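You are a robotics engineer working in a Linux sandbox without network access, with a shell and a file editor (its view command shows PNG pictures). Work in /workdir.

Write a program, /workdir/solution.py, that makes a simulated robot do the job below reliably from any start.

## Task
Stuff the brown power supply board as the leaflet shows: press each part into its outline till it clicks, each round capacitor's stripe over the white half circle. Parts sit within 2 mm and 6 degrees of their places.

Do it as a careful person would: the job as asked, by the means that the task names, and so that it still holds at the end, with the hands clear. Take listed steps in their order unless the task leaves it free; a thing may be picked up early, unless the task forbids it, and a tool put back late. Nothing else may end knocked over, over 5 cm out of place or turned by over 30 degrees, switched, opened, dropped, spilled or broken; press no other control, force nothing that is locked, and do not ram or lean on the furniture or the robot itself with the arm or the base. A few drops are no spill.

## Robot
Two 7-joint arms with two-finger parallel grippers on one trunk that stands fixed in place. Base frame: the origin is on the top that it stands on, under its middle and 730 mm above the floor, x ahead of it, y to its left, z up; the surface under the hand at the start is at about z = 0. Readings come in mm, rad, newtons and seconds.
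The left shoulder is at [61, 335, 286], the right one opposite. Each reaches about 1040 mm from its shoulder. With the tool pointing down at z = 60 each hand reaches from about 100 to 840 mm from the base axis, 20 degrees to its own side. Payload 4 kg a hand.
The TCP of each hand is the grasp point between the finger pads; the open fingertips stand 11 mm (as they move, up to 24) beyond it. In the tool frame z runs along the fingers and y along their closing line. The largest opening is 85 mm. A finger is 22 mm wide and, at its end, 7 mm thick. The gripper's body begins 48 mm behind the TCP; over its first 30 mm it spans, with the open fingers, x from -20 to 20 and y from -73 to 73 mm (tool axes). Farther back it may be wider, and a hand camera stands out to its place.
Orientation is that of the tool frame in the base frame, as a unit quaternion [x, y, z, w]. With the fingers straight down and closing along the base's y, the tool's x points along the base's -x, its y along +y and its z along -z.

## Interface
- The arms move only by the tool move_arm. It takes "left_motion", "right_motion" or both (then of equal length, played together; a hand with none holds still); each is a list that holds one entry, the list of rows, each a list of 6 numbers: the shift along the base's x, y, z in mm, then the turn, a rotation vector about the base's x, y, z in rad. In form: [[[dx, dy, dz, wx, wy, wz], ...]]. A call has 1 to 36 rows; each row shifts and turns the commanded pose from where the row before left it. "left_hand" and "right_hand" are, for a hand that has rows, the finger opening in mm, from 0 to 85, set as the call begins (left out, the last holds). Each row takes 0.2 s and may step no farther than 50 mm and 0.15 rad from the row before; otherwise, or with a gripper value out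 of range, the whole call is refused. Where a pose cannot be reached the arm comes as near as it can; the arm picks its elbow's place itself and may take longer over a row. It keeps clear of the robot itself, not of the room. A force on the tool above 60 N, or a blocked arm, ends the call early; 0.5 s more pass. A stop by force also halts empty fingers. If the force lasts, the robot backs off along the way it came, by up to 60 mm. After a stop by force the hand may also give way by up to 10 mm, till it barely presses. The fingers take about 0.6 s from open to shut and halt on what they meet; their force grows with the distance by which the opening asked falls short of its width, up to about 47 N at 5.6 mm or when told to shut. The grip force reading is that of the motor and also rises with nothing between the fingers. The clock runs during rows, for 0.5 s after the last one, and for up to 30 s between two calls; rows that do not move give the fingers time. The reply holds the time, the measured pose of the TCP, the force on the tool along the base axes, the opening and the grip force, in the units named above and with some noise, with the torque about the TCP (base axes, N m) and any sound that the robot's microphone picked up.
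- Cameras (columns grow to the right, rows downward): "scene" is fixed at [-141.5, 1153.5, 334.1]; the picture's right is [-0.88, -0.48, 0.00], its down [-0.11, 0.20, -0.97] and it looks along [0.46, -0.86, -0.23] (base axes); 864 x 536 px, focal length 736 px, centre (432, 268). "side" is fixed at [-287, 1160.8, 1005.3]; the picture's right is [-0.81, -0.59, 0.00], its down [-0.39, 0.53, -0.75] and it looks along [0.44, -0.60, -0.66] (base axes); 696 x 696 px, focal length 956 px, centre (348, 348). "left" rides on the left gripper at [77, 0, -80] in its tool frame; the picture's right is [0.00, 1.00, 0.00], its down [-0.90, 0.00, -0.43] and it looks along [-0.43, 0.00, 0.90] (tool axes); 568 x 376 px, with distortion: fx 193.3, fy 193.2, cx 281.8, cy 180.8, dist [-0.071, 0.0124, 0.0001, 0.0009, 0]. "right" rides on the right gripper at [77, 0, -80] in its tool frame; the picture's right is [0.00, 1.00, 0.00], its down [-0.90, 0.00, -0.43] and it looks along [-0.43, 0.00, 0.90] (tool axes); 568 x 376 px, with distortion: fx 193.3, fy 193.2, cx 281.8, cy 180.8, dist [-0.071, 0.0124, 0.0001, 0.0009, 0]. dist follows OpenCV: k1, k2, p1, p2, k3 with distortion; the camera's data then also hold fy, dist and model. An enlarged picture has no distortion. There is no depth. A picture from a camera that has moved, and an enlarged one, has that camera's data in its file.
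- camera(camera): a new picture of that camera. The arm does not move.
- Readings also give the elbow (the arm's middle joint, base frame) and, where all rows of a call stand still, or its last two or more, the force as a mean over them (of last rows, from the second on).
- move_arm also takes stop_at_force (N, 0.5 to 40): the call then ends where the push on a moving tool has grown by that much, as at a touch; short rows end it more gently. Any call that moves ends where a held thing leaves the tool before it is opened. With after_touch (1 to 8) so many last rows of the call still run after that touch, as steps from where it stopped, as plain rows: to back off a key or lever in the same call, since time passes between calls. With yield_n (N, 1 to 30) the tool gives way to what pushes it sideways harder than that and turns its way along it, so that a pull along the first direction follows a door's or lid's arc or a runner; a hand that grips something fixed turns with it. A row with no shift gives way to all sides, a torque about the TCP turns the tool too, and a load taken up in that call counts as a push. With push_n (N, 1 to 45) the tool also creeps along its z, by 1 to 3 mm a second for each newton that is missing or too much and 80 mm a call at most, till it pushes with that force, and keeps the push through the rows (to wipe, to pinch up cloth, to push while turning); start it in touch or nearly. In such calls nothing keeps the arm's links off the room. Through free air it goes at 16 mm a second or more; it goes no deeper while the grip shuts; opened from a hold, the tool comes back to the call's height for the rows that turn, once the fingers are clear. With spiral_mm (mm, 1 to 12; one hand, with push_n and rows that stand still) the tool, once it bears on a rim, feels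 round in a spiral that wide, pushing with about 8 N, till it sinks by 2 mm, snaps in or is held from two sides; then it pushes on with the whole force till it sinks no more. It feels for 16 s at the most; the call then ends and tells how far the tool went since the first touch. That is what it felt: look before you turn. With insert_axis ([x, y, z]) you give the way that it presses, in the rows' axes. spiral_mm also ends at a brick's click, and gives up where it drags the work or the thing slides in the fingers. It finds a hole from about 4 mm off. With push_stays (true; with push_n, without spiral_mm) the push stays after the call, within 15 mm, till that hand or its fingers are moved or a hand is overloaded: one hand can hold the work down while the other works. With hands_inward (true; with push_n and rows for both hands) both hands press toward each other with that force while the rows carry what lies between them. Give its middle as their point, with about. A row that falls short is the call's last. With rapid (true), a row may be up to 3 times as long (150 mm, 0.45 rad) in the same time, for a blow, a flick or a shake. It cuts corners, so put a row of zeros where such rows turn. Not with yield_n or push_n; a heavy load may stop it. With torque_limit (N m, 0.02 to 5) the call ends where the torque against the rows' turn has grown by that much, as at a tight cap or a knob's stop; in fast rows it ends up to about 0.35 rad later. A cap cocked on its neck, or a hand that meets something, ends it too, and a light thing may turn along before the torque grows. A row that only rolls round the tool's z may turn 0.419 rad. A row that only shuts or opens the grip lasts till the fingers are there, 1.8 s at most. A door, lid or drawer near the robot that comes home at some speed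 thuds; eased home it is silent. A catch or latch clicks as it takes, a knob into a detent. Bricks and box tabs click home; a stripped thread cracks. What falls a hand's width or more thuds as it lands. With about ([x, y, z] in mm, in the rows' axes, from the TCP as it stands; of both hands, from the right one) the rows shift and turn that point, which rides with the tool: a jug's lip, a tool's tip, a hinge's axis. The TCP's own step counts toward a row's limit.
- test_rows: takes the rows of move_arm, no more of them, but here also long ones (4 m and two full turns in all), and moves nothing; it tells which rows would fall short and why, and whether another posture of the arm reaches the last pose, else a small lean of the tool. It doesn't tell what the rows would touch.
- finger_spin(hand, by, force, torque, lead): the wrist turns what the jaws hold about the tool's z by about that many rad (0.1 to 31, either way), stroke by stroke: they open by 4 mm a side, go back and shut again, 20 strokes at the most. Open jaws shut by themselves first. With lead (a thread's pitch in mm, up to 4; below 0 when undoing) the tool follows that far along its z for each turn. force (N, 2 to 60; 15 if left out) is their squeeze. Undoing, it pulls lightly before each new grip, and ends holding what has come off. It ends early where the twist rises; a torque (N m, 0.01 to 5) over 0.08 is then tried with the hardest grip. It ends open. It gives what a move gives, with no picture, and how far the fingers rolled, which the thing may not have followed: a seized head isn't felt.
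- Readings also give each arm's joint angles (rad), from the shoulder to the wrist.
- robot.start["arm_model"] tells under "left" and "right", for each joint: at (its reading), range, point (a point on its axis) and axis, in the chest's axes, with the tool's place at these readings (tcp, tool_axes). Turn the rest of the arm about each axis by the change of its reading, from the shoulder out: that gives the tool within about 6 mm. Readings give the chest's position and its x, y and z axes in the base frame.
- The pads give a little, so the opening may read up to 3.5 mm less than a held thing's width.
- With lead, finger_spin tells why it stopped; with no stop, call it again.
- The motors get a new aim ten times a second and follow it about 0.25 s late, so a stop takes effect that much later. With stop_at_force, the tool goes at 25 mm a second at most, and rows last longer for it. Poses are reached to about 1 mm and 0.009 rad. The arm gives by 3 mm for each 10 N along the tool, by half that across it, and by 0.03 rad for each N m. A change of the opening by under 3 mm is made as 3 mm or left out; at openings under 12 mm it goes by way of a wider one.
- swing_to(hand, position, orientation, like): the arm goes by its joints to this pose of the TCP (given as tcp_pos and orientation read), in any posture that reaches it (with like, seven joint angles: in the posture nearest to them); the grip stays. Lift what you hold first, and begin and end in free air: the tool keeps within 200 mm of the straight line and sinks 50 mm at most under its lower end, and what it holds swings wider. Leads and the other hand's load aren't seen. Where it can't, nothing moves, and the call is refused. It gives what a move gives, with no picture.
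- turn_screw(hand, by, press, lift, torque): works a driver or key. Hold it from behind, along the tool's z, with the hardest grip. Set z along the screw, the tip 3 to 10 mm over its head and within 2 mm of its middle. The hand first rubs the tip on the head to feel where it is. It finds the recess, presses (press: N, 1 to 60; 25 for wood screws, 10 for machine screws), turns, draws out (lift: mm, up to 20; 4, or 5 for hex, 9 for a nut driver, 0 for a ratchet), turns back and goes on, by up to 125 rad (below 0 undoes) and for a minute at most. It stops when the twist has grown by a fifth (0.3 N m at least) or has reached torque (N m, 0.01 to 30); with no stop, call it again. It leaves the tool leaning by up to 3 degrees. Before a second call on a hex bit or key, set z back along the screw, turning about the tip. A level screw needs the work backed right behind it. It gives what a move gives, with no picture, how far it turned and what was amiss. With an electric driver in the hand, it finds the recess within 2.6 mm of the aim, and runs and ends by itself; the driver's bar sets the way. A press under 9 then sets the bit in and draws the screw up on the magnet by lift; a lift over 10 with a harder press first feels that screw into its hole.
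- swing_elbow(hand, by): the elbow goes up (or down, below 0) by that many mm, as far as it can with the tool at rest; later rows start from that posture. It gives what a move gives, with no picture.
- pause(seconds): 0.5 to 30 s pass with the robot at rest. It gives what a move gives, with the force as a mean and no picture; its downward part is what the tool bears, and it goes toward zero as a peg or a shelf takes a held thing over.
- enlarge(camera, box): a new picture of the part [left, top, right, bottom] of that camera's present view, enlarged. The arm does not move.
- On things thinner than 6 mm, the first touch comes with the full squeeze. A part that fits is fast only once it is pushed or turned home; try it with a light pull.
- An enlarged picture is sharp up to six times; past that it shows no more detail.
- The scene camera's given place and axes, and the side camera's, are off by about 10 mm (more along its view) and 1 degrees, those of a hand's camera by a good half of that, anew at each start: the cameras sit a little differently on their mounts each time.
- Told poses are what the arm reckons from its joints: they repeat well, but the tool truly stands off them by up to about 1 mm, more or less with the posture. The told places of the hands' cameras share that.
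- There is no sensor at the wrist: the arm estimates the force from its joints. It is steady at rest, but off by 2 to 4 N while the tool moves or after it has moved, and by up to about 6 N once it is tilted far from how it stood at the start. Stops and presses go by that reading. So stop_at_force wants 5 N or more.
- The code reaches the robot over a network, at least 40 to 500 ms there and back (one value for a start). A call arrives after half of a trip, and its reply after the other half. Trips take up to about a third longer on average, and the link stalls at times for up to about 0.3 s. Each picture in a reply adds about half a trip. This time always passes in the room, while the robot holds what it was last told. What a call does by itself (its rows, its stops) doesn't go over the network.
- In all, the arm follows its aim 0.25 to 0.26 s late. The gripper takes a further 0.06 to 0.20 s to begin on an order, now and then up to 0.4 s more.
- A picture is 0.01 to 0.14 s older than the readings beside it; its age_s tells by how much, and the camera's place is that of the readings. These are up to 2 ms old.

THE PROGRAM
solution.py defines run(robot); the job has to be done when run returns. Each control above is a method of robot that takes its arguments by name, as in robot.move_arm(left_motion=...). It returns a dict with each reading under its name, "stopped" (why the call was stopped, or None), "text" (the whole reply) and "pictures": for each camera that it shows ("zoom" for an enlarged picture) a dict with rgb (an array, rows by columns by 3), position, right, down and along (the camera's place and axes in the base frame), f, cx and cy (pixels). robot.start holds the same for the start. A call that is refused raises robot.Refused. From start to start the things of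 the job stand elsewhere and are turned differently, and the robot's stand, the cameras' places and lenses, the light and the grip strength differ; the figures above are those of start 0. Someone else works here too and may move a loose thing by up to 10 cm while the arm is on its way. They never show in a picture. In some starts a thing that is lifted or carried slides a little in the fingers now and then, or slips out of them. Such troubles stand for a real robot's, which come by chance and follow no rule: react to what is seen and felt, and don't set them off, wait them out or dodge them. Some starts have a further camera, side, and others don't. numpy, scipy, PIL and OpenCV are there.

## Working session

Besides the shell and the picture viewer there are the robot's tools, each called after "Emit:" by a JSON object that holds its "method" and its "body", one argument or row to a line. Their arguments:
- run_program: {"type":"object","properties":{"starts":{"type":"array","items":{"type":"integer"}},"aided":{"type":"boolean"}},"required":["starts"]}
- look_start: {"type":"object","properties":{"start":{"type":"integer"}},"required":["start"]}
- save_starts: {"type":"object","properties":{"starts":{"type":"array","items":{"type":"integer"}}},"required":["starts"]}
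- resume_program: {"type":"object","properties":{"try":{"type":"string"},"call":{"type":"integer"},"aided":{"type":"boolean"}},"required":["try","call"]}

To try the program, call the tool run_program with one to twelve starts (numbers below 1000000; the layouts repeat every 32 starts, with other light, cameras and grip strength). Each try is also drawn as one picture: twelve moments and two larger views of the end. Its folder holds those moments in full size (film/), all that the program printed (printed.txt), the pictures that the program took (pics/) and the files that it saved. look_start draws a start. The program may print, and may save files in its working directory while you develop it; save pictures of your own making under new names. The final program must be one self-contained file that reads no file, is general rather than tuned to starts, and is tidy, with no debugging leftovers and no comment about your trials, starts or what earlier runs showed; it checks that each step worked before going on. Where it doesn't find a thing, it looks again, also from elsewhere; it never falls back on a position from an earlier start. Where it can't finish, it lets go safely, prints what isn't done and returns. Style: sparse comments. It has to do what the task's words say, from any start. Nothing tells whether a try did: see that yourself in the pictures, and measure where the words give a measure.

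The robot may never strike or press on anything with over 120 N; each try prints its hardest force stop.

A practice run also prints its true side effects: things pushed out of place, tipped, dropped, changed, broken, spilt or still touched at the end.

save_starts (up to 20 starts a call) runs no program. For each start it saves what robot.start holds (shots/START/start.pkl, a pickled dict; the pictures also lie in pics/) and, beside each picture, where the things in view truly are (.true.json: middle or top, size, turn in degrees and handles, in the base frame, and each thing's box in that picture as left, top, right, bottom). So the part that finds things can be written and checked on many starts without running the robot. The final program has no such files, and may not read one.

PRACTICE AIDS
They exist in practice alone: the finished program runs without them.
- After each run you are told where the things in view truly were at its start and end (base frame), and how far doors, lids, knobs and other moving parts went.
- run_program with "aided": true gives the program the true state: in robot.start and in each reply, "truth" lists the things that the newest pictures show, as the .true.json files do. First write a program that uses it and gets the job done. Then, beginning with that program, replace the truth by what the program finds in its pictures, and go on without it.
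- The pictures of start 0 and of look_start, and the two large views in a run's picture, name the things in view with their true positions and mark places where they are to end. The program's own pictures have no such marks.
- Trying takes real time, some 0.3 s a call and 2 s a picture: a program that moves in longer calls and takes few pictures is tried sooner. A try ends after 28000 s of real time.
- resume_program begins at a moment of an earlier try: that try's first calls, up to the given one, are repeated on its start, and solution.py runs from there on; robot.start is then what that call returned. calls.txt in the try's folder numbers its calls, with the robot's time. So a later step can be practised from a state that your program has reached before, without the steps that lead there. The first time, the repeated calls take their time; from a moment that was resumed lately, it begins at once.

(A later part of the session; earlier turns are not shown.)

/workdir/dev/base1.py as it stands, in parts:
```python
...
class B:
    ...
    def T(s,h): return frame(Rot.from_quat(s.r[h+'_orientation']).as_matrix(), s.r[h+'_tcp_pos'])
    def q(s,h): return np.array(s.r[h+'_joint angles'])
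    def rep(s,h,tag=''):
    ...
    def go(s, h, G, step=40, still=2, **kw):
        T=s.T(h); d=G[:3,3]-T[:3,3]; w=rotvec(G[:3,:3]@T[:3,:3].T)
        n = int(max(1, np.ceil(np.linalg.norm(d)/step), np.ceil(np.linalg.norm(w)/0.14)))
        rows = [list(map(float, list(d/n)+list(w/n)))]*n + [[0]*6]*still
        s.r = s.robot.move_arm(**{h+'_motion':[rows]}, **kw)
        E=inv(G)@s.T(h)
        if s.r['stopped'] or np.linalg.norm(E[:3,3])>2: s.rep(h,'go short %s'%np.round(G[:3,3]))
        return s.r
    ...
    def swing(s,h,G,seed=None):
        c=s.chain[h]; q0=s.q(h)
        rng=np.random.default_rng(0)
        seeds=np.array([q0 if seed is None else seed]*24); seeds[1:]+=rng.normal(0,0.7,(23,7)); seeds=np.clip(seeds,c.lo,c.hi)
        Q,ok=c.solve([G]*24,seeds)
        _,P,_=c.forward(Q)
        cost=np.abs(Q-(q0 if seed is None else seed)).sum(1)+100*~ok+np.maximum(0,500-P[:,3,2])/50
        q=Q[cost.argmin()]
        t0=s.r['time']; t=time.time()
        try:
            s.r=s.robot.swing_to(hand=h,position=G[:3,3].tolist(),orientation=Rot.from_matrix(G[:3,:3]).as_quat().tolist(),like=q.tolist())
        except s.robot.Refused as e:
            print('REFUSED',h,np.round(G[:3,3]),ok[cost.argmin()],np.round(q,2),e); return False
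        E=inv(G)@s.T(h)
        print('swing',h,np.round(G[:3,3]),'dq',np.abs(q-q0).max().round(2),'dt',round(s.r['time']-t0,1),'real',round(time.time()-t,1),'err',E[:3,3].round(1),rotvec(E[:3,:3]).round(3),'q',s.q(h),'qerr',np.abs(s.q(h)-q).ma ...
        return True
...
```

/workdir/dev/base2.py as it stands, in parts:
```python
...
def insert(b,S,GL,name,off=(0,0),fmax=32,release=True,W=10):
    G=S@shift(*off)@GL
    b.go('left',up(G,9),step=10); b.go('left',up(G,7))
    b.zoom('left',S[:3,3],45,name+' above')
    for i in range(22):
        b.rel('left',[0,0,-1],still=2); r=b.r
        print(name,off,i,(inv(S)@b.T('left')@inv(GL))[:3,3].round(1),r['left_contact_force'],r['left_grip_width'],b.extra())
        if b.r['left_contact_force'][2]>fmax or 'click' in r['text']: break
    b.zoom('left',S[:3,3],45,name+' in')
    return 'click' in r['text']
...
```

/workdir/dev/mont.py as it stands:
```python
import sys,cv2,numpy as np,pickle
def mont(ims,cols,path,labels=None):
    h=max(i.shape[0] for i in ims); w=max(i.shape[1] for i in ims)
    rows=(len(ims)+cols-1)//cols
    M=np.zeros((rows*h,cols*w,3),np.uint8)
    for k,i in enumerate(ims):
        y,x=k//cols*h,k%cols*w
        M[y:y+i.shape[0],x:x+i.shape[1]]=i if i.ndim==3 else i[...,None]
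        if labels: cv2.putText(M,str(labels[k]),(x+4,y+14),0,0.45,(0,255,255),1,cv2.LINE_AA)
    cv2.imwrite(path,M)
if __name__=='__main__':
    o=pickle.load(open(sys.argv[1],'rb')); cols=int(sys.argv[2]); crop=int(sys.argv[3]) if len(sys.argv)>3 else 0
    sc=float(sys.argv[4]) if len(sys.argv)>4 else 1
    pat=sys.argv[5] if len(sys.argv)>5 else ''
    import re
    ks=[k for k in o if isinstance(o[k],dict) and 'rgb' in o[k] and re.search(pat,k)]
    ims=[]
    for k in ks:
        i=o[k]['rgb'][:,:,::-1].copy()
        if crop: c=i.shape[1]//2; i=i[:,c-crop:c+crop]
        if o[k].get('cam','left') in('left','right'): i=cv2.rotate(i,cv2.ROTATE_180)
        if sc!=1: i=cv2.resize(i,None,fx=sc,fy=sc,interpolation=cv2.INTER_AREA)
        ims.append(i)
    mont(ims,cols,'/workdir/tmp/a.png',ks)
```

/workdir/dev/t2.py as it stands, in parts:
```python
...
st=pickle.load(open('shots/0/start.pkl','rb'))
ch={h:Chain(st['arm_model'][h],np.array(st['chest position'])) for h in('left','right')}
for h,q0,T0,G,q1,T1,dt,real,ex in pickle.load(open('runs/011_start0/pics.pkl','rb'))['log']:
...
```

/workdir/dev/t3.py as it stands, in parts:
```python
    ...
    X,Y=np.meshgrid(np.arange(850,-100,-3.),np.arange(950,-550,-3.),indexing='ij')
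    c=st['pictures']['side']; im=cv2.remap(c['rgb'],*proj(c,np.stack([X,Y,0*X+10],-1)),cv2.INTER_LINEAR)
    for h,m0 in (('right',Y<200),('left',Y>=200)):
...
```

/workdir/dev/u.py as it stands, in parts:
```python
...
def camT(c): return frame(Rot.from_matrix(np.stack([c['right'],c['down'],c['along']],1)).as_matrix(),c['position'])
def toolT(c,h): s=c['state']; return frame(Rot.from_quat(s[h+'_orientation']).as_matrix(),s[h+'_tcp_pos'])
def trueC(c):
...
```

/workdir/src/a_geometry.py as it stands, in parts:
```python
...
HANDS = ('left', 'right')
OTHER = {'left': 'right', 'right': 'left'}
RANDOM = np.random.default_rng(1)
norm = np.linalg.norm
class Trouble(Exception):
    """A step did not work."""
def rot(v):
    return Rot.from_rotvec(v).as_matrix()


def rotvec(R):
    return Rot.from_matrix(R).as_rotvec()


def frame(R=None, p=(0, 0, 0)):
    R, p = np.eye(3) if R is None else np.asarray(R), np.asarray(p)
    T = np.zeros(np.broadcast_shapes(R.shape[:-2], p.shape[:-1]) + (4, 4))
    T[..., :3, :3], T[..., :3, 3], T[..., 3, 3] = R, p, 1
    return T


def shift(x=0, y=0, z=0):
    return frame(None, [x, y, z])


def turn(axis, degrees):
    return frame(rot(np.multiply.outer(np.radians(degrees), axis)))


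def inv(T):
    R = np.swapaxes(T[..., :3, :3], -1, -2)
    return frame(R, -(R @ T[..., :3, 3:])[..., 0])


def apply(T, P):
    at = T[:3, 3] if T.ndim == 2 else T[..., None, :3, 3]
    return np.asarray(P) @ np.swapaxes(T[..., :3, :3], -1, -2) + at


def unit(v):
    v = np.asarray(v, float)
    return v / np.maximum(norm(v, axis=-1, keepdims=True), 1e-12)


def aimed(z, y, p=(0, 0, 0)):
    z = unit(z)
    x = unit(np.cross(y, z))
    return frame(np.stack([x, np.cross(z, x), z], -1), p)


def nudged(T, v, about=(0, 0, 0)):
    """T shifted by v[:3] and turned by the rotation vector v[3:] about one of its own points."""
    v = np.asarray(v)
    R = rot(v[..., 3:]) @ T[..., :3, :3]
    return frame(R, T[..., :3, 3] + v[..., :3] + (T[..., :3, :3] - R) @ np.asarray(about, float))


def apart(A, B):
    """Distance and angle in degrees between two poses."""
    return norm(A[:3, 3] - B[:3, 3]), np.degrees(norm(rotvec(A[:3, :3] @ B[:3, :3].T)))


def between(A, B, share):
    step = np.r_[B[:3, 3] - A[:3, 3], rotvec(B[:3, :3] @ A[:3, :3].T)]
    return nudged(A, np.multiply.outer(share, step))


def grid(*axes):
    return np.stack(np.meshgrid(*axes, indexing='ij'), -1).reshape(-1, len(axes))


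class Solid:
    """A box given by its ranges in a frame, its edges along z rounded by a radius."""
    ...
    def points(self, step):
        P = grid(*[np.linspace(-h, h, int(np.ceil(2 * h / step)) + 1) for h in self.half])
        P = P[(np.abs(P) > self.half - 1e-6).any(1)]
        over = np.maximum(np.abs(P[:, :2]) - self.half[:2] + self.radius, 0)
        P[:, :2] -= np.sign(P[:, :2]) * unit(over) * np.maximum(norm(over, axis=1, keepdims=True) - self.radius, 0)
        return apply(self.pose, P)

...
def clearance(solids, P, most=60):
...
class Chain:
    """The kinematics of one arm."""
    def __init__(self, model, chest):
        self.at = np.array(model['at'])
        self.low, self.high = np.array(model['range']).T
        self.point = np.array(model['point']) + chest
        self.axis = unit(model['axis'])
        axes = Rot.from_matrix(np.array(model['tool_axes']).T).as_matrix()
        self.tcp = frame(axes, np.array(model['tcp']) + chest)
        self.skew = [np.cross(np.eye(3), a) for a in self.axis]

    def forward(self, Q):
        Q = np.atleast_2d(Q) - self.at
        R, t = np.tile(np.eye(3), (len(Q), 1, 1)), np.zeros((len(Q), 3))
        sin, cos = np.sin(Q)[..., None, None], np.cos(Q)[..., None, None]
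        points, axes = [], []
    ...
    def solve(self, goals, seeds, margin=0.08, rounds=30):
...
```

```bash
cd /workdir/src; python3 - <<'E'
s=open('a_geometry.py').read()
s=s.replace('''        self.skew = [np.cross(np.eye(3), a) for a in self.axis]

''','''        self.skew = [np.cross(np.eye(3), a) for a in self.axis]
        self.straight, P, A = (a[0] for a in self.forward(np.zeros(7)))
        self.sign, self.shoulder = np.sign(A.sum(1)), np.r_[P[0, :2], P[1, 2]]
        self.links = np.diff([P[1, 2], P[3, 2], P[5, 2], self.straight[2, 3]])

''')
s+='''
    def guesses(self, goals, swivels):
        """Rough postures for each goal, for each swivel of the elbow and both ways of bending the wrist."""
        upper, fore, hand = self.links
        reach = goals[:, :3, 3] - hand * goals[:, :3, 2] - self.shoulder
        bend = np.arccos(np.clip(((reach ** 2).sum(1) - upper ** 2 - fore ** 2) / (2 * upper * fore), -1, 1))
        lean = np.arctan2(np.hypot(*reach.T[:2]), reach[:, 2]) - np.arctan2(fore * np.sin(bend), upper + fore * np.cos(bend))
        heading = np.arctan2(reach[:, 1], reach[:, 0])
        found = []
        for swivel in swivels:
            R = rot(unit(reach) * swivel) @ rot(np.outer(heading, Z)) @ rot(np.outer(lean, Y))
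            one, two = euler(R)
            first = np.where(np.abs(one[:, 2:]) < np.pi / 2, one, two)
            R = (R @ rot(np.outer(bend, Y))).transpose(0, 2, 1) @ goals[:, :3, :3] @ self.straight[:3, :3].T
            found += [np.c_[first, bend, last] * self.sign for last in euler(R)]
        return np.stack(found, 1)


def euler(R):
    """Both sets of z, y, z angles of rotations."""
    a = np.stack([np.arctan2(R[:, 1, 2], R[:, 0, 2]), np.arccos(np.clip(R[:, 2, 2], -1, 1)),
                  np.arctan2(R[:, 2, 1], -R[:, 2, 0])], 1)
    return a, (a * [1, -1, 1] + [2 * np.pi, np.pi, 2 * np.pi]) % (2 * np.pi) - np.pi
'''
open('a_geometry.py','w').write(s)
E
cat > d_rig.py <<'E'


# The robot

MOUNT = aimed([-0.4305, 0, 0.9026], [-0.9026, 0, -0.4305], [77, 0, -80])
HAND_BALLS = np.array([(0, 0, 6, 24), (0, 22, -28, 28), (0, -22, -28, 28), (0, 42, -70, 33), (0, -42, -70, 33),
                       (0, 0, -115, 44), (81, 0, -98, 28), (-45, 0, -100, 27), (58, 24, -154, 32),
                       (58, -24, -154, 32)], float)
ARM_RADII = np.r_[np.full(7, 56), np.full(6, 48), np.full(4, 45)]
FRAME_SOLIDS = [Solid(46, 46, (0, 80), radius=46), Solid((-135, 68), 30, (76, 103)),
                Solid(17, 17, (0, 900), shift(-12, 0, 90) @ turn(Y, -14)),
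                Solid(49, 49, (0, 230), shift(60, 330), 49), Solid(49, 49, (0, 230), shift(60, -330), 49)]
SWIVELS = np.array([0, 0.35, -0.35, 0.75, -0.75])


def fingertip(opening):
    return np.sqrt(57.5 ** 2 - (37 - (85.4 - opening) / 2) ** 2) - 33


def finger_solids(opening):
    tip, h = fingertip(opening), opening / 2
    return [Solid(x, (side * (h + near), side * (h + far)), (tip - top, tip - end))
            for x, near, far, top, end in [(11, 0, 7, 38, 0), (8, 7, 13.5, 40, 6), (14, 0, 33, 55, 38)]
            for side in (1, -1)]


def hand_solids(opening):
    return finger_solids(opening) + [
        Solid(19, opening / 2 + 41 - 0.1 * opening, (-55, fingertip(opening) - 55)),
        Solid(20, 62 + 0.14 * opening, (-100, -55)), Solid(39, 39, (-260, -100), radius=39),
        Solid((62, 100), 17, (-116, -81)), Solid((36, 72), 10, (-126, -103)),
        Solid((-57, -33), 18, (-121, -81)), Solid((35, 81), 46, (-169, -139))]


def hand_points(opening):
    solids = hand_solids(opening)
    return (np.vstack([s.points(4) for s in solids[:4]]),
            np.vstack([s.points(10 if i < 4 else 19) for i, s in enumerate(solids[4:])]))


class Rig:
    """Moves the arms clear of the room and of each other, and takes pictures."""

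    def __init__(self, robot):
        self.robot, self.state, self.heard = robot, robot.start, ''
        self.chain = {h: Chain(robot.start['arm_model'][h], robot.start['chest position']) for h in HANDS}
        self.mount = {h: MOUNT for h in HANDS}
        self.lens = {h: robot.start['pictures'][h] for h in HANDS}
        self.room = []

    def pose(self, hand):
        return frame(Rot.from_quat(self.state[hand + '_orientation']).as_matrix(), self.state[hand + '_tcp_pos'])

    def joints(self, hand):
        return np.array(self.state[hand + '_joint angles'])

    def force(self, hand):
        return np.array(self.state[hand + '_contact_force'])

    def opening(self, hand):
        return self.state[hand + '_grip_width']

    def call(self, name, **arguments):
        self.state = getattr(self.robot, name)(**arguments)
        self.heard += ''.join(line for line in self.state['text'].lower().splitlines() if 'heard' in line)
        return self.state['stopped']

    def rows(self, hand, rows, opening=None, **options):
        if opening is not None:
            options[hand + '_hand'] = float(np.clip(opening, 0, 85))
        return self.call('move_arm', **{hand + '_motion': [np.asarray(rows, float).tolist()]}, **options)

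    def step(self, hand, by, pace=40, rest=1, **options):
        by = np.r_[by, np.zeros(6 - len(by))]
        count = int(min(36 - rest, max(1, np.ceil(norm(by[:3]) / pace), np.ceil(norm(by[3:]) / 0.12))))
        return self.rows(hand, [by / count] * count + [np.zeros(6)] * rest, **options)

    def line(self, hand, goal, pace=40, rest=1, **options):
        now = self.pose(hand)
        by = np.r_[goal[:3, 3] - now[:3, 3], rotvec(goal[:3, :3] @ now[:3, :3].T)]
        return self.step(hand, by, pace, rest, **options)

    def fingers(self, hand, opening, rest=4):
        return self.rows(hand, np.zeros((rest, 6)), opening)

    def balls(self, hand, Q):
        T, P, _ = self.chain[hand].forward(Q)
        links = [P[:, a, None] + np.linspace(0, 1, n, endpoint=last)[:, None] * (P[:, b] - P[:, a])[:, None]
                 for a, b, n, last in [(1, 3, 7, False), (3, 5, 6, False), (5, 6, 4, True)]]
        return np.concatenate(links + [apply(T, HAND_BALLS[:, :3])], 1), np.r_[ARM_RADII, HAND_BALLS[:, 3]]

    def gaps(self, hand, Q, other=None):
        """How far each posture keeps from the room, the robot's frame, the arm itself and the other arm."""
        P, r = self.balls(hand, Q)
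        gap = (clearance(self.room + FRAME_SOLIDS, P[:, 2:], 120) - r[2:]).min(1)
        gap = np.minimum(gap, (norm(P[:, :5, None] - P[:, None, 13:], axis=3) - r[:5, None] - r[13:]).min((1, 2)))
        if other is not False:
            beside = self.balls(OTHER[hand], self.joints(OTHER[hand]) if other is None else other)[0][0]
            gap = np.minimum(gap, (norm(P[:, :, None] - beside, axis=3) - r[:, None] - r).min((1, 2)) - 10)
        return gap

    def postures(self, hand, goals, margin=12, other=None, travel=1.0):
        """The best posture for each goal, and its cost, which is infinite where there is none."""
        chain, goals = self.chain[hand], np.reshape(goals, (-1, 4, 4))
        Q = chain.guesses(goals, SWIVELS)
        cost = 2.5 * np.abs(SWIVELS).repeat(2) + np.tile([0, 2.5], len(SWIVELS))
        cost = cost + travel * np.abs(Q - self.joints(hand)).max(2)
        edge = np.minimum(Q - chain.low, chain.high - Q)
        cost = cost + 6 * np.maximum(0.35 - edge, 0).sum(2) + 4 * np.maximum(0.3 - np.abs(Q[..., 5]), 0)
        i, j = np.nonzero(edge.min(2) > 0.03)
        fine = np.zeros(cost.shape, bool)
        if len(i):
            Q[i, j], ok = chain.solve(goals[i], Q[i, j], rounds=7)
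            fine[i, j] = ok & (self.gaps(hand, Q[i, j], other) > margin)
        cost[~fine] = np.inf
        return Q[np.arange(len(Q)), cost.argmin(1)], cost.min(1)

    def follow(self, hand, q, goal):
        """The postures on a straight line of the tool from a posture to a goal, or None if it can't follow it."""
        chain = self.chain[hand]
        begin = chain.forward(q)[0][0]
        far, angle = apart(begin, goal)
        path = [q]
        for T in between(begin, goal, np.linspace(0, 1, int(max(far / 30, angle / 10)) + 2)[1:]):
            q, ok = chain.solve(T, path[-1], margin=0.04, rounds=8)
            if not ok[0]:
                return None
            path.append(q[0])
        return np.array(path)

    def route(self, hand, goal, margin=22):
        chain, start = self.chain[hand], self.joints(hand)
        ends = np.array([start, goal])
        slack = np.minimum(self.gaps(hand, ends) - 4, margin)

        def free(a, b):
            Q = np.linspace(a, b, int(np.abs(a - b).max() / 0.05) + 3)
            away = np.abs(Q[:, None] - ends).max(2)
            return (self.gaps(hand, Q) > np.minimum((slack + 40 * away).min(1), margin)).all()

        if free(start, goal):
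            return [goal]
        seeds = np.repeat([start, goal, ends.mean(0)], 4, 0)
        raised = chain.forward(seeds)[0]
        raised[:, :3, 3] += np.tile([(0, 0, 50), (0, 0, 130), (-60, 0, 220), (60, 0, 220)], (3, 1))
        nodes = np.vstack([ends, chain.solve(raised, seeds)[0]])
        for spread in (0, 0.3, 0.6):
            more = nodes[RANDOM.integers(len(nodes), size=int(spread * 80))]
            more = np.clip(more + RANDOM.normal(0, spread, more.shape), chain.low + 0.1, chain.high - 0.1)
            nodes = np.vstack([nodes, more])
            nodes = nodes[(np.arange(len(nodes)) < 2) | (self.gaps(hand, nodes) > slack.min())]
            length, checked = norm(nodes[:, None] - nodes, axis=2) + 0.5, set()
            for _ in range(120):
                total, before = dijkstra(length, indices=0, return_predecessors=True)
                if np.isinf(total[1]):
                    break
                way = [1]
                while way[0]:
                    way.insert(0, before[way[0]])
                for edge in zip(way, way[1:]):
                    if edge not in checked and not free(*nodes[list(edge)]):
                        length[edge] = 0
                        break
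                    checked.add(edge)
                else:
                    return list(nodes[way[1:]])
        return None

    def swing(self, hand, goal, depth=0):
        chain, start = self.chain[hand], self.joints(hand)
        path = chain.forward(np.linspace(start, goal, 15))[0]
        P = path[:, :3, 3]
        wide = P[[0, -1], 2].min() - P[:, 2].min() > 25 or norm(P - np.linspace(P[0], P[-1], 15), axis=1).max() > 130
        if not wide or depth > 2:
            try:
                return self.call('swing_to', hand=hand, position=P[-1].tolist(), like=goal.tolist(),
                                 orientation=Rot.from_matrix(path[-1, :3, :3]).as_quat().tolist())
            except self.robot.Refused as refusal:
                debug('refused', hand, start, goal, refusal)
                if depth > 1:
                    return next(filter(None, (self.line(hand, T, rest=0) for T in path[2::4])), None)
        return self.swing(hand, (start + goal) / 2, depth + 1) or self.swing(hand, goal, depth + 1)

    def travel(self, hand, q):
        """Goes to a posture through free air."""
        goal = self.chain[hand].forward(q)[0][0]
        if np.abs(q - self.joints(hand)).max() < 0.02:
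            return
        way = self.route(hand, q)
        if way is None:
            raise Trouble(f'the {hand} arm finds no free way')
        for posture in way:
            stopped = self.swing(hand, posture)
            if stopped:
                raise Trouble(f'the {hand} arm was stopped: {stopped}')
        far, angle = apart(self.pose(hand), goal)
        if far > 8 or angle > 3:
            raise Trouble(f'the {hand} arm fell short')

    def reach(self, hand, goals, extra=0, **options):
        """Goes to the cheapest of some poses, and tells which."""
        Q, cost = self.postures(hand, goals, **options)
        best = np.argmin(cost + extra)
        if np.isinf(cost[best]):
            raise Trouble(f'the {hand} arm does not reach there')
        self.travel(hand, Q[best])
        return best

    def viewpoints(self, hand, target, sights, distance, rolls=range(0, 360, 30)):
        """Tool poses from which the hand's camera looks at a point along given lines of sight."""
        sights = unit(np.reshape(sights, (-1, 3)))
        cameras = aimed(sights, X + 0.3 * Y, target - distance * sights)
        return (cameras[:, None] @ turn(Z, np.array(rolls)) @ turn(X, 8) @ inv(self.mount[hand])).reshape(-1, 4, 4)

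    def picture(self, hand, box=None):
        reply = self.robot.camera(camera=hand) if box is None else self.robot.enlarge(camera=hand, box=box)
        data = reply['pictures'][hand if box is None else 'zoom']
        axes = Rot.from_matrix(np.stack([data['right'], data['down'], data['along']], 1)).as_matrix()
        tool = frame(axes @ MOUNT[:3, :3].T, self.pose(hand)[:3, 3])
        view = View(data['rgb'], data['f'], (data['cx'], data['cy']), tool @ self.mount[hand], data.get('dist'))
        view.hand, view.tool, view.opening = hand, tool, self.opening(hand)
        view.balls = [self.balls(h, self.joints(h)) for h in HANDS]
        record(view, reply)
        return view

    def close_ups(self, hand, P, zoom=6):
        """Enlarged pictures that together cover some points."""
        lens = self.lens[hand]
        wide = View(lens['rgb'], lens['f'], (lens['cx'], lens['cy']), self.pose(hand) @ self.mount[hand], lens.get('dist'))
        size = np.array(wide.rgb.shape[1::-1])
        pixels, half = np.clip(wide.pixels(P), 0, size), size / zoom / 2
        spans = []
        for low, high, h, limit in zip(pixels.min(0), pixels.max(0), half, size):
            count = int(np.ceil((high - low - 0.15 * h) / (1.85 * h)))
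            middles = np.linspace(low + h, high - h, count) if count > 1 else [(low + high) / 2]
            spans.append(np.clip(middles, h, limit - h))
        return [self.picture(hand, [int(round(v)) for v in (*(m - half), *(m + half))]) for m in grid(*spans)]
E
cat > b_view.py <<'E'


# Pictures

class View:
    """A picture with the lens and the pose of its camera."""

    def __init__(self, rgb, f, centre, pose, distortion=None):
        self.rgb, self.f, self.centre, self.pose = rgb, f, np.array(centre), pose
        self.k = (0, 0) if distortion is None else distortion[:2]

    def pixels(self, P):
        P = apply(inv(self.pose), P)
        xy = P[..., :2] / np.maximum(P[..., 2:], 1e-3)
        if self.k[0]:
            r2 = np.minimum((xy ** 2).sum(-1, keepdims=True), 6)
            xy = xy * (1 + self.k[0] * r2 + self.k[1] * r2 ** 2)
        return xy * self.f + self.centre

    def flat(self, plane, xs, ys):
        """The picture as it lies on a plane, rows along the plane's x, and which of it was seen."""
        uv = self.pixels(apply(plane, grid(xs, ys, [0]))).reshape(len(xs), len(ys), 2).astype('f4')
        seen = ((uv > 1) & (uv < np.array(self.rgb.shape[1::-1]) - 2)).all(2)
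        return cv2.remap(self.rgb, uv, None, cv2.INTER_CUBIC), seen
E
cat > /workdir/dev/hooks.py <<'E'


import time as _time, pickle as _pickle
_LOG = open('log.txt', 'w')
_VIEWS = []
_TAG = ['']
np.set_printoptions(suppress=True, precision=2, linewidth=200)


def debug(*a):
    print(*a, file=_LOG, flush=True)


def record(view, reply):
    d = dict(view.__dict__); d['truth'] = reply.get('truth'); d['tag'] = _TAG[0]
    with open('views.pkl', 'ab') as f:
        _pickle.dump(d, f)
E
```

```text
(no output)
```

```bash
cd /workdir/src; python3 - <<'E'
s=open('d_rig.py').read()
s=s.replace('''        self.room = []

''','''        self.room = []
        self.rest = {h: self.chain[h].sign * [side * 0.75, 0.1, 0, 2.0, 0, 1.04, 0] for h, side in zip(HANDS, (1, -0.3))}

''')
s=s.replace('''        if other is not False:
            beside = self.balls(OTHER[hand], self.joints(OTHER[hand]) if other is None else other)[0][0]
            gap = np.minimum(gap, (norm(P[:, :, None] - beside, axis=3) - r[:, None] - r).min((1, 2)) - 10)
        return gap
''','''        beside = self.balls(OTHER[hand], self.rest[OTHER[hand]] if other is None else other)[0][0]
        return np.minimum(gap, (norm(P[:, :, None] - beside, axis=3) - r[:, None] - r).min((1, 2)) - 10)
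''')
s=s.replace('''        """How far each posture keeps from the room, the robot's frame, the arm itself and the other arm."""''','''        """How far each posture keeps from the room, the robot and the other arm, by default in its rest."""''')
s=s.replace('''        chain, start = self.chain[hand], self.joints(hand)
        ends = np.array([start, goal])
        slack = np.minimum(self.gaps(hand, ends) - 4, margin)
''','''        chain, start, other = self.chain[hand], self.joints(hand), self.joints(OTHER[hand])
        ends = np.array([start, goal])
        slack = np.minimum(self.gaps(hand, ends, other) - 4, margin)
''')
s=s.replace("(self.gaps(hand, Q) > np.min","(self.gaps(hand, Q, other) > np.min").replace("(self.gaps(hand, nodes) > slack","(self.gaps(hand, nodes, other) > slack")
s=s.replace('''    def travel(self, hand, q):
        """Goes to a posture through free air."""
        goal = self.chain[hand].forward(q)[0][0]
        if np.abs(q - self.joints(hand)).max() < 0.02:
            return
        way = self.route(hand, q)
        if way is None:
''','''    def make_room(self, hand, Q):
        """Sends the other arm to its rest if it stands in the way of these postures."""
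        other = OTHER[hand]
        if (self.gaps(hand, Q, self.joints(other)) < np.minimum(self.gaps(hand, Q), 45) - 1).any():
            self.travel(other, self.rest[other], shove=False)

    def travel(self, hand, q, shove=True):
        """Goes to a posture through free air."""
        goal = self.chain[hand].forward(q)[0][0]
        if np.abs(q - self.joints(hand)).max() < 0.02:
            return
        if shove:
            self.make_room(hand, np.linspace(self.joints(hand), q, 12)[2:])
        way = self.route(hand, q)
        if way is None:
''')
s=s.replace('''    def reach(self, hand, goals, extra=0, **options):
        """Goes to the cheapest of some poses, and tells which."""
        Q, cost = self.postures(hand, goals, **options)
        best = np.argmin(cost + extra)
        if np.isinf(cost[best]):
            raise Trouble(f'the {hand} arm does not reach there')
        self.travel(hand, Q[best])
''','''    def reach(self, hand, goals, extra=0, other=None):
        """Goes to the cheapest of some poses, and tells which."""
        Q, cost = self.postures(hand, goals, other=other)
        cost = cost + extra
        best = np.argmin(cost)
        if np.isinf(cost[best]):
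            raise Trouble(f'the {hand} arm does not reach there')
        self.travel(hand, Q[best], shove=other is None)
''')
open('d_rig.py','w').write(s)
E
cat > e_board.py <<'E'


# The board, and the cameras' mounts as measured on its holes

BOARD_SIZE, BOARD_TOP = np.array([250, 170]), 30.3


def slant(bearings, tilts):
    """Directions that lean from straight down, in degrees."""
    a, b = np.radians(grid(np.atleast_1d(bearings), np.atleast_1d(tilts))).T
    return np.stack([np.cos(a) * np.sin(b), np.sin(a) * np.sin(b), -np.cos(b)], 1)


def board_outline(view):
    xs, ys = np.arange(50, 700, 2.0), np.arange(-500, 900, 2.0)
    image, seen = view.flat(shift(z=BOARD_TOP), xs, ys)
    r, g, b = np.log(image + 8.0).transpose(2, 0, 1)
    mask = (seen & (r - g > 0.08) & (r - g < 0.65) & (g - b > 0.28)).astype('u1')
    mask = cv2.morphologyEx(cv2.morphologyEx(mask, cv2.MORPH_CLOSE, np.ones((3, 3))), cv2.MORPH_OPEN, np.ones((3, 3)))
    for contour in cv2.findContours(mask, cv2.RETR_EXTERNAL, cv2.CHAIN_APPROX_SIMPLE)[0]:
        corners = cv2.boxPoints(cv2.minAreaRect(contour))[:, ::-1] * 2 + [xs[0], ys[0]]
        long, short = sorted(np.diff(corners[:3], axis=0), key=norm, reverse=True)
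        if np.allclose([norm(long), norm(short)], BOARD_SIZE, rtol=0.13) and 4 * cv2.contourArea(contour) > 0.7 * BOARD_SIZE.prod():
            return aimed(Z, np.r_[short * np.sign(short[0]), 0], np.r_[corners.mean(0), BOARD_TOP])
    return None


def dark_holes(view, board, step=0.25, half=8):
    """Where the picture shows dark dots in light rings, on the board's plane."""
    xs, ys = np.arange(-145, 145, step), np.arange(-105, 105, step)
    image, seen = view.flat(board, xs, ys)
    blue = image[..., 2].astype('f4')
    radius = norm(np.mgrid[-half:half + 1, -half:half + 1], axis=0) * step
    disc = radius < 1.8
    pattern = cv2.GaussianBlur((radius > 1.15).astype('f4'), (0, 0), 1.2)
    pattern, disc = (pattern - pattern[disc].mean()) * disc, (disc / disc.sum()).astype('f4')
    spread = np.sqrt(np.maximum(cv2.filter2D(blue ** 2, -1, disc) - cv2.filter2D(blue, -1, disc) ** 2, 0) + 20)
    match = cv2.filter2D(blue, -1, pattern / norm(pattern)) / spread * np.sqrt(disc.max())
    match *= cv2.erode(seen.astype('u1'), np.ones((21, 21)), borderValue=0)
    i, j = np.nonzero((match == cv2.dilate(match, np.ones((11, 11)))) & (match > 0.68))
    fine = [vertex(match[i - a, j - b], match[i, j], match[i + a, j + b]) for a, b in ((1, 0), (0, 1))]
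    return np.c_[xs[i] + fine[0] * step, ys[j] + fine[1] * step]


def vertex(before, at, after):
    return np.clip(0.5 * (after - before) / np.maximum(2 * at - before - after, 1e-9), -1, 1)


def match_holes(view, board):
    """Pairs the board's holes with pixels."""
    dots = dark_holes(view, board)
    shifts = (HOLES[:, None, :2] - dots).reshape(-1, 2)
    shifts = shifts[norm(shifts, axis=1) < 25]
    best = np.zeros((0, 3)), np.zeros((0, 2))
    votes = (norm(shifts[:, None] - shifts, axis=2) < 2.2).sum(1)
    for guess in shifts[np.argsort(-votes)[:12]]:
        moved = dots + guess
        for tolerance in (2.4, 2.2, 1.8, 1.2, 0.8):
            gap = norm(moved[:, None] - HOLES[:, :2], axis=2)
            near, close = gap.argmin(1), gap.min(1) < tolerance
            if close.sum() < 8:
                break
            A = np.c_[dots, np.ones(len(dots))]
            moved = A @ np.linalg.lstsq(A[close], HOLES[near[close], :2], rcond=None)[0]
        if close.sum() >= max(8, len(best[0]) + 1):
            best = HOLES[near[close]], view.pixels(apply(board, np.c_[dots, np.zeros(len(dots))][close]))
    return best


def adjust(stations, board):
    """The mounts of the cameras and the pose of the board that best explain the holes seen."""
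    scale = np.r_[np.ones(3), np.full(3, 0.01)]
    start = frame(board[:3, :3], np.r_[board[:2, 3], BOARD_TOP])
    prior = np.r_[[8, 8, 8, 1.5, 1.5, 1.5] * 2, 30, 30, 0.4, 0.1, 0.1, 10, [0.3, 0.3, 0.3, 0.05, 0.05, 0.05] * len(stations)]

    def unpack(v):
        v = v.reshape(-1, 6) * scale
        return {h: nudged(MOUNT, v[i]) for i, h in enumerate(HANDS)}, nudged(start, v[2]), v[3:]

    def errors(v):
        mounts, board, offsets = unpack(v)
        out = [v / prior]
        for station, offset in zip(stations, offsets):
            for view, holes, pixels in station:
                view.pose = nudged(view.tool, offset) @ mounts[view.hand]
                miss = (view.pixels(apply(board, holes)) - pixels).ravel() / 0.35
                out.append(miss / (1 + miss ** 2 / 4) ** 0.25)
        return np.concatenate(out)

    result = least_squares(errors, np.zeros(len(prior)), max_nfev=12)
    debug('adjust', [sum(len(s[1]) for s in st) for st in stations], 'rms', np.sqrt(np.mean(result.fun[len(prior):] ** 2)) * 0.35, result.x[:18], np.abs(result.x[18:]).reshape(-1, 6).max(0))
    return unpack(result.x)[:2]


def find_board(rig):
    for hand, x, y in [('left', 340, 350), ('left', 340, 520), ('left', 340, 180), ('right', 340, 0), ('right', 340, -200)]:
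        rig.fingers(hand, 85, rest=1)
        rig.reach(hand, rig.viewpoints(hand, np.array([x, y, 0]), -Z, 430))
        board = board_outline(rig.picture(hand))
        if board is not None:
            return board
    raise Trouble('the board was not found')


def calibrate(rig, board):
    stations = []
    for hand in HANDS:
        rig.fingers(hand, 85, rest=1)
        patch = apply(board, grid([-115 if hand == 'left' else -30, 110], [-62, 62], [0]))
        poses = rig.viewpoints(hand, patch.mean(0), np.r_[[-Z], slant(range(0, 360, 45), [25, 42])], 260)
        poses = poses[poses[:, 2, 3] > 150]
        used, good = [], 0
        while good < 3:
            if len(used) > 7:
                raise Trouble(f'the {hand} camera does not make out the holes of the board')
            novelty = [np.minimum(norm(rotvec(poses[:, :3, :3] @ T[:3, :3].T), axis=1), 1.5)
                       + 2 * np.minimum(norm(poses[:, :3, 2] - T[:3, 2], axis=1), 0.6) for T in used]
            used.append(poses[rig.reach(hand, poses, -4 * np.min(novelty, 0) if used else 0)])
            rig.call('pause', seconds=0.5)
            views = rig.close_ups(hand, patch, zoom=4)
            if not stations:
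                board = max((board, board @ turn(Z, 180)), key=lambda B: sum(len(match_holes(v, B)[0]) for v in views))
            station = [(v, *match_holes(v, board)) for v in views]
            if sum(len(s[1]) for s in station) >= 14:
                stations.append([s for s in station if len(s[1])])
                good += 1
                if good != 2:
                    rig.mount, board = adjust(stations, board)
    return board
E
cat > c_parts.py <<'E'

PINS = {'relay': [(-7, 0), (6, 6), (6, -6)], 'long': [(12, 0), (-12, 0)], 'short': [(4, 0), (-4, 0)], 'red': [(8.75, 0), (-8.75, 0)],
        'yellow': [(11.25, 0), (-11.25, 0)], 'green': [(0, 3.75), (0, -3.75)], 'black': [(0, 2.5), (0, -2.5)], 'brown': [(0, 5), (0, -5)],
        'choke': [(6.5, 5), (6.5, -5), (-6.5, 5), (-6.5, -5)], 'large': [(7, 13), (-7, 13), (12, -13), (-12, -13)], 'teal': [(0, 7.5), (7, -7.5), (-7, -7.5)],
        'sink': [(17, 0), (-17, 0), (0, -4)]}
SLOTS = [('relay', -104, 6), ('long', 97, -60), ('short', -108, 58), ('red', -102, -52), ('red', -18, -52), ('yellow', -72, 58), ('yellow', -66, 6),
         ('green', 68, 18), ('green', 103, 18), ('green', 103, -18), ('black', 68, -18), ('black', 55, -56), ('choke', -31, 56), ('choke', -26, 6),
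         ('large', 23, 3), ('teal', 20, -52), ('brown', -60, -50), ('sink', 23, 58), ('sink', 86, 58)]
HOLES = np.array([(x + a, y + b, 0) for k, x, y in SLOTS for a, b in PINS[k]], float)
E
cat > /workdir/dev/run_survey.py <<'E'


def run(robot):
    rig = Rig(robot)
    rig.room = [Solid(3000, 3000, (-100, 60)), Solid((0, 400), 2000, (0, 320), shift(490) @ turn(Y, 31)), Solid((715, 900), 2000, (0, 2000))]
    t = _time.process_time()
    _TAG[0] = 'find'
    board = find_board(rig)
    debug('board', board[:3, 3], board[:3, 0], rig.state['time'])
    _TAG[0] = 'cal'
    board = calibrate(rig, board)
    debug('board', board[:3, 3], board[:3, 0], rig.state['time'], _time.process_time() - t)
    _pickle.dump(dict(mount=rig.mount, board=board), open('cal.pkl', 'wb'))
    k = 0
    for hand, spots in [('right', [(210, 60), (500, 40), (520, -200), (240, -190)]), ('left', [(230, 240), (500, 260), (520, 500), (500, 740), (200, 700), (220, 480)])]:
        for x, y in spots:
            _TAG[0] = 'survey %d' % k; k += 1
            try:
                P = np.array([x, y, 0.])
                sights = np.r_[[-Z], slant(range(0, 360, 45), [10, 20])]
                poses = rig.viewpoints(hand, P, sights, 400)
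                i = rig.reach(hand, poses, np.repeat(12 * np.hypot(*sights.T[:2]), 12))
                rig.call('pause', seconds=0.5)
                rig.picture(hand)
                C = rig.pose(hand) @ rig.mount[hand]
                R = aimed(-Z, C[:3, 1], P)
                n = len(rig.close_ups(hand, apply(R, grid([-245, 245], [-175, 165], [0])), zoom=4))
                debug(hand, x, y, sights[i // 12], C[:3, 3], C[:3, 1], rig.joints(hand), n, rig.state['time'])
            except Trouble as e:
                debug('trouble', hand, x, y, e)
    debug('cpu', _time.process_time() - t)
E
cd /workdir; cat > build.sh <<'E'
#!/bin/sh
cd /workdir; cat src/[a-z]_*.py dev/hooks.py $1 > solution.py; python3 -c "import ast;ast.parse(open('solution.py').read())"
E
chmod +x build.sh; ./build.sh dev/run_survey.py
```

```text
(no output)
```

Emit:
{"method": "run_program", "body": {
  "starts": [0],
  "aided": true
}}

```text
start 0: the program ran to its end; ended at 147 s after 108 calls; force stops 0; side effects: none; picture: runs/013_start0/film.png
truly, at the start (base frame, mm): short white header middle [471.0, 91.0, 5.0], turned 161.0 degrees; long cream header middle [501.0, 638.0, 5.0], turned -60.0 degrees; blue relay middle [475.0, 388.0, 8.0], turned -77.0 degrees; yellow block capacitor middle [44.0, 121.0, 6.0], turned 131.0 degrees; yellow block capacitor middle [159.0, 610.0, 6.0], turned -60.0 degrees; red dipped capacitor middle [571.0, 512.0, 6.0], turned 27.0 degrees; red dipped capacitor middle [474.0, 250.0, 6.0], turned 77.0 degrees; black round capacitor middle [658.0, -79.0, 6.0], turned 160.0 degrees; black round capacitor middle [307.0, 121.0, 6.0], turned 84.0 degrees; green round capacitor middle [184.0, 338.0, 8.0], turned 54.0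 degrees; green round capacitor middle [520.0, 492.0, 8.0], turned 177.0 degrees; green round capacitor middle [186.0, 123.0, 8.0], turned 1.0 degrees; copper line choke middle [341.0, 456.0, 17.0], turned -172.0 degrees; copper line choke middle [438.0, 411.0, 9.0], turned 97.0 degrees; small teal transformer middle [444.0, 198.0, 10.0], turned 122.0 degrees; large yellow transformer middle [146.0, 224.0, 17.0], turned 108.0 degrees
truly, at the end (base frame, mm): short white header middle [471.0, 91.0, 5.0], turned 161.0 degrees; long cream header middle [501.0, 638.0, 5.0], turned -60.0 degrees; blue relay middle [475.0, 388.0, 8.0], turned -77.0 degrees; yellow block capacitor middle [44.0, 121.0, 6.0], turned 131.0 degrees; yellow block capacitor middle [159.0, 610.0, 6.0], turned -60.0 degrees; red dipped capacitor middle [571.0, 512.0, 6.0], turned 27.0 degrees; red dipped capacitor middle [474.0, 250.0, 6.0], turned 77.0 degrees; black round capacitor middle [307.0, 121.0, 6.0], turned 84.0 degrees; green round capacitor middle [184.0, 338.0, 8.0], turned 54.0 degrees; green round capacitor middle [520.0, 492.0, 8.0], turned 177.0 degrees; green round capacitor middle [186.0, 123.0, 8.0], turned 1.0 degrees; copper line choke middle [341.0, 456.0, 17.0], turned -172.0 degrees; copper line choke middle [438.0, 411.0, 9.0], turned 97.0 degrees; small teal transformer middle [444.0, 198.0, 10.0], turned 122.0 degrees; large yellow transformer middle [146.0, 224.0, 17.0], turned 108.0 degrees; finned heat sink middle [365.0, 139.0, 8.0], turned -86.0 degrees
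```

```bash
cd /workdir; cat runs/013_start0/log.txt; cat > dev/v.py <<'E'
import sys,os,glob,pickle,time
_src=''.join(open(f).read() for f in sorted(glob.glob('/workdir/src/[a-z]_*.py')))
open('/tmp/_all.py','w').write(_src)
exec(compile(_src,'/tmp/_all.py','exec'))
sys.path.insert(0,'/workdir/dev')
from mont import mont
np.set_printoptions(suppress=True,precision=2,linewidth=200)
def debug(*a): print(*a)
def record(*a): pass
def load(run):
    vs=[]
    with open(f'/workdir/runs/{run}/views.pkl','rb') as f:
        while True:
            try: d=pickle.load(f)
            except EOFError: break
            v=View.__new__(View); v.__dict__.update(d); vs.append(v)
    return vs
def cal(run): return pickle.load(open(f'/workdir/runs/{run}/cal.pkl','rb'))
E
python3 - <<'E'
exec(open('dev/v.py').read())
vs=load('013_start0'); print(len(vs))
S=[v for v in vs if v.tag.startswith('survey') and not v.k[0]]
mont([cv2.resize(v.rgb[::-1,::-1,::-1],None,fx=.4,fy=.4,interpolation=cv2.INTER_AREA) for v in S],8,'tmp/a.png',[v.tag for v in S])
print(cal('013_start0')); print(pickle.load(open('tmp/cal0.pkl','rb')))
E
```

```text
board [321.  307.   30.3] [ 0. -1.  0.] 4.2
adjust [73] rms 0.10541285743967492 [-4.35 -0.06  6.39 -0.14  0.42 -0.08  0.   -0.    0.    0.    0.   -0.    0.15  1.92  0.02 -0.    0.    0.49] [0.   0.   0.01 0.   0.   0.  ]
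adjust [73, 95, 93] rms 0.09669175903970345 [-3.17 -0.01  7.03 -0.31  0.23  0.36  0.   -0.    0.    0.    0.    0.   -0.53  0.72  0.09 -0.19  0.05 -0.48] [0.09 0.06 0.16 0.02 0.01 0.03]
adjust [73, 95, 93, 49] rms 0.09299906112886466 [-3.14 -0.01  7.02 -0.3   0.21  0.36 -6.11  4.04  7.97  0.6   0.18 -1.46 -0.   -0.02  0.12 -0.04  0.01  0.01] [0.09 0.06 0.16 0.01 0.01 0.03]
adjust [73, 95, 93, 49, 35, 98] rms 0.0939360516675832 [-3.26  0.08  7.2  -0.31  0.22  0.36 -6.    3.99  7.9   0.46  0.19 -1.55  0.13 -0.02 -0.11  0.01 -0.03 -0.  ] [0.21 0.09 0.16 0.02 0.03 0.03]
board [320.74 309.59  30.19] [ 0. -1.  0.] 65.5 4.91601683
right 210 60 [-0. -0. -1.] [209.21  59.94 399.61] [ 0.96 -0.23 -0.14] [ 0.79  0.44 -0.    1.48 -0.49  1.55  2.19] 4 73.3
right 500 40 [-0. -0. -1.] [500.02  39.74 399.88] [ 0.29 -0.95 -0.14] [ 0.34  0.55 -0.04  1.29 -0.59  1.29  1.64] 4 80.7
right 520 -200 [-0. -0. -1.] [ 520.51 -200.11  400.37] [ 0.28 -0.95 -0.14] [-0.11  0.53 -0.01  1.34 -0.53  1.53  2.04] 4 87.8
right 240 -190 [-0. -0. -1.] [ 239.32 -189.7   399.76] [ 0.72 -0.68 -0.13] [-0.03  0.08 -0.04  1.97 -0.39  1.53  2.46] 4 95.2
left 230 240 [-0. -0. -1.] [230.85 239.44 400.04] [ 0.22  0.97 -0.13] [-0.48 -0.11 -0.05  2.16 -0.45  1.48  2.36] 4 107.9
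left 500 260 [-0. -0. -1.] [500.57 260.01 400.33] [-0.28  0.95 -0.14] [-0.29  0.28 -0.01  1.72 -0.62  1.21  1.81] 4 115.4
left 520 500 [-0. -0. -1.] [520.13 499.84 400.14] [-0.72  0.68 -0.14] [-0.76  0.36  0.    1.61 -0.63  1.21  1.75] 4 122.4
left 500 740 [-0. -0. -1.] [500.53 740.36 400.01] [-0.96  0.23 -0.14] [-1.06  0.55 -0.    1.31 -0.61  1.18  1.5 ] 4 129.2
left 200 700 [-0. -0. -1.] [200.2  699.96 399.43] [-0.96  0.23 -0.14] [-1.67  0.31  0.02  1.69 -0.56  1.39  2.09] 4 136.7
left 220 480 [-0. -0. -1.] [219.79 479.46 399.98] [-0.72  0.68 -0.14] [-1.57  0.01 -0.07  2.05 -0.44  1.48  2.39] 4 143.5
cpu 6.533519108
69
{'mount': {'left': array([[ -0.  ,  -0.9 ,  -0.43,  73.74],
       [  1.  ,  -0.  ,   0.  ,   0.08],
       [ -0.  ,  -0.43,   0.9 , -72.8 ],
       [  0.  ,   0.  ,   0.  ,   1.  ]]), 'right': array([[  0.02,  -0.9 ,  -0.43,  71.  ],
       [  1.  ,   0.02,   0.  ,   3.99],
       [  0.  ,  -0.43,   0.9 , -72.1 ],
       [  0.  ,   0.  ,   0.  ,   1.  ]])}, 'board': array([[  0.  ,   1.  ,   0.  , 320.74],
       [ -1.  ,   0.  ,   0.  , 309.59],
       [  0.  ,  -0.  ,   1.  ,  30.19],
       [  0.  ,   0.  ,   0.  ,   1.  ]])}
{'left': array([[ -0.  ,  -0.9 ,  -0.43,  73.58],
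       [  1.  ,  -0.  ,   0.  ,  -0.1 ],
       [ -0.  ,  -0.43,   0.9 , -72.85],
       [  0.  ,   0.  ,   0.  ,   1.  ]]), 'right': array([[  0.02,  -0.9 ,  -0.43,  70.81],
       [  1.  ,   0.02,   0.  ,   4.24],
       [  0.  ,  -0.43,   0.9 , -72.34],
       [  0.  ,   0.  ,   0.  ,   1.  ]]), 'board': array([[  1.  ,  -0.  ,   0.  , 319.83],
       [  0.  ,   1.  ,   0.  , 311.14],
       [ -0.  ,  -0.  ,   1.  ,  30.38],
       [  0.  ,   0.  ,   0.  ,   1.  ]])}
```

View /workdir/tmp/a.png

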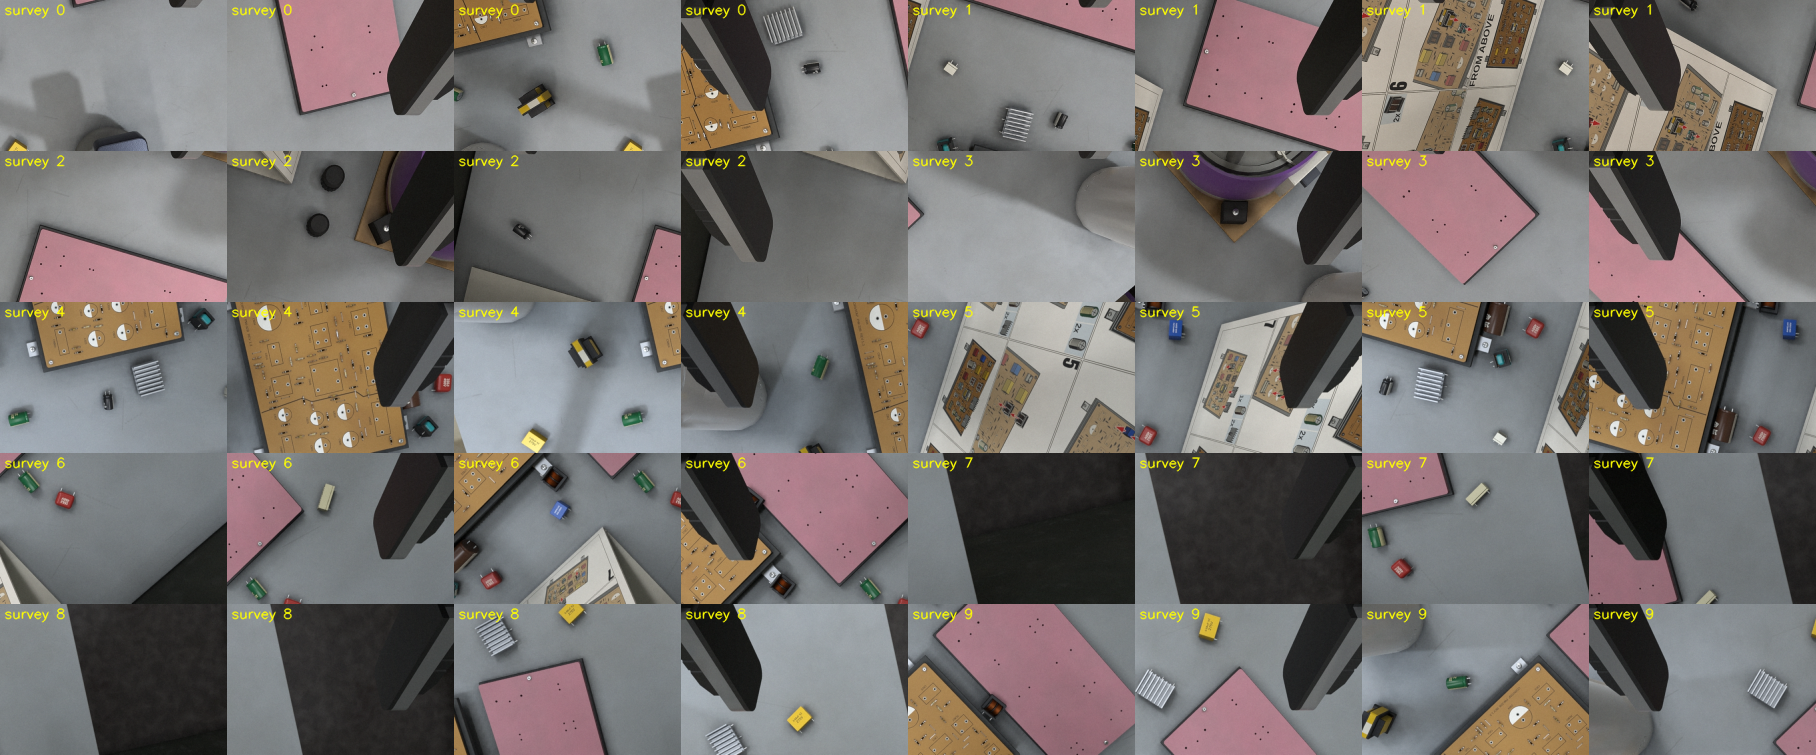

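```bash
cd /workdir; sed -i 's/@ turn(X, 8) @ inv/@ turn(X, 16) @ inv/' src/d_rig.py; sed -i 's/grid(\[-245, 245\], \[-175, 165\], \[0\])/grid([-225, 225], [-150, 165], [0])/; s/(500, 740), (200, 700), (220, 480)/(480, 680), (170, 680), (220, 480)/' dev/run_survey.py; ./build.sh dev/run_survey.py
```

```text
(no output)
```

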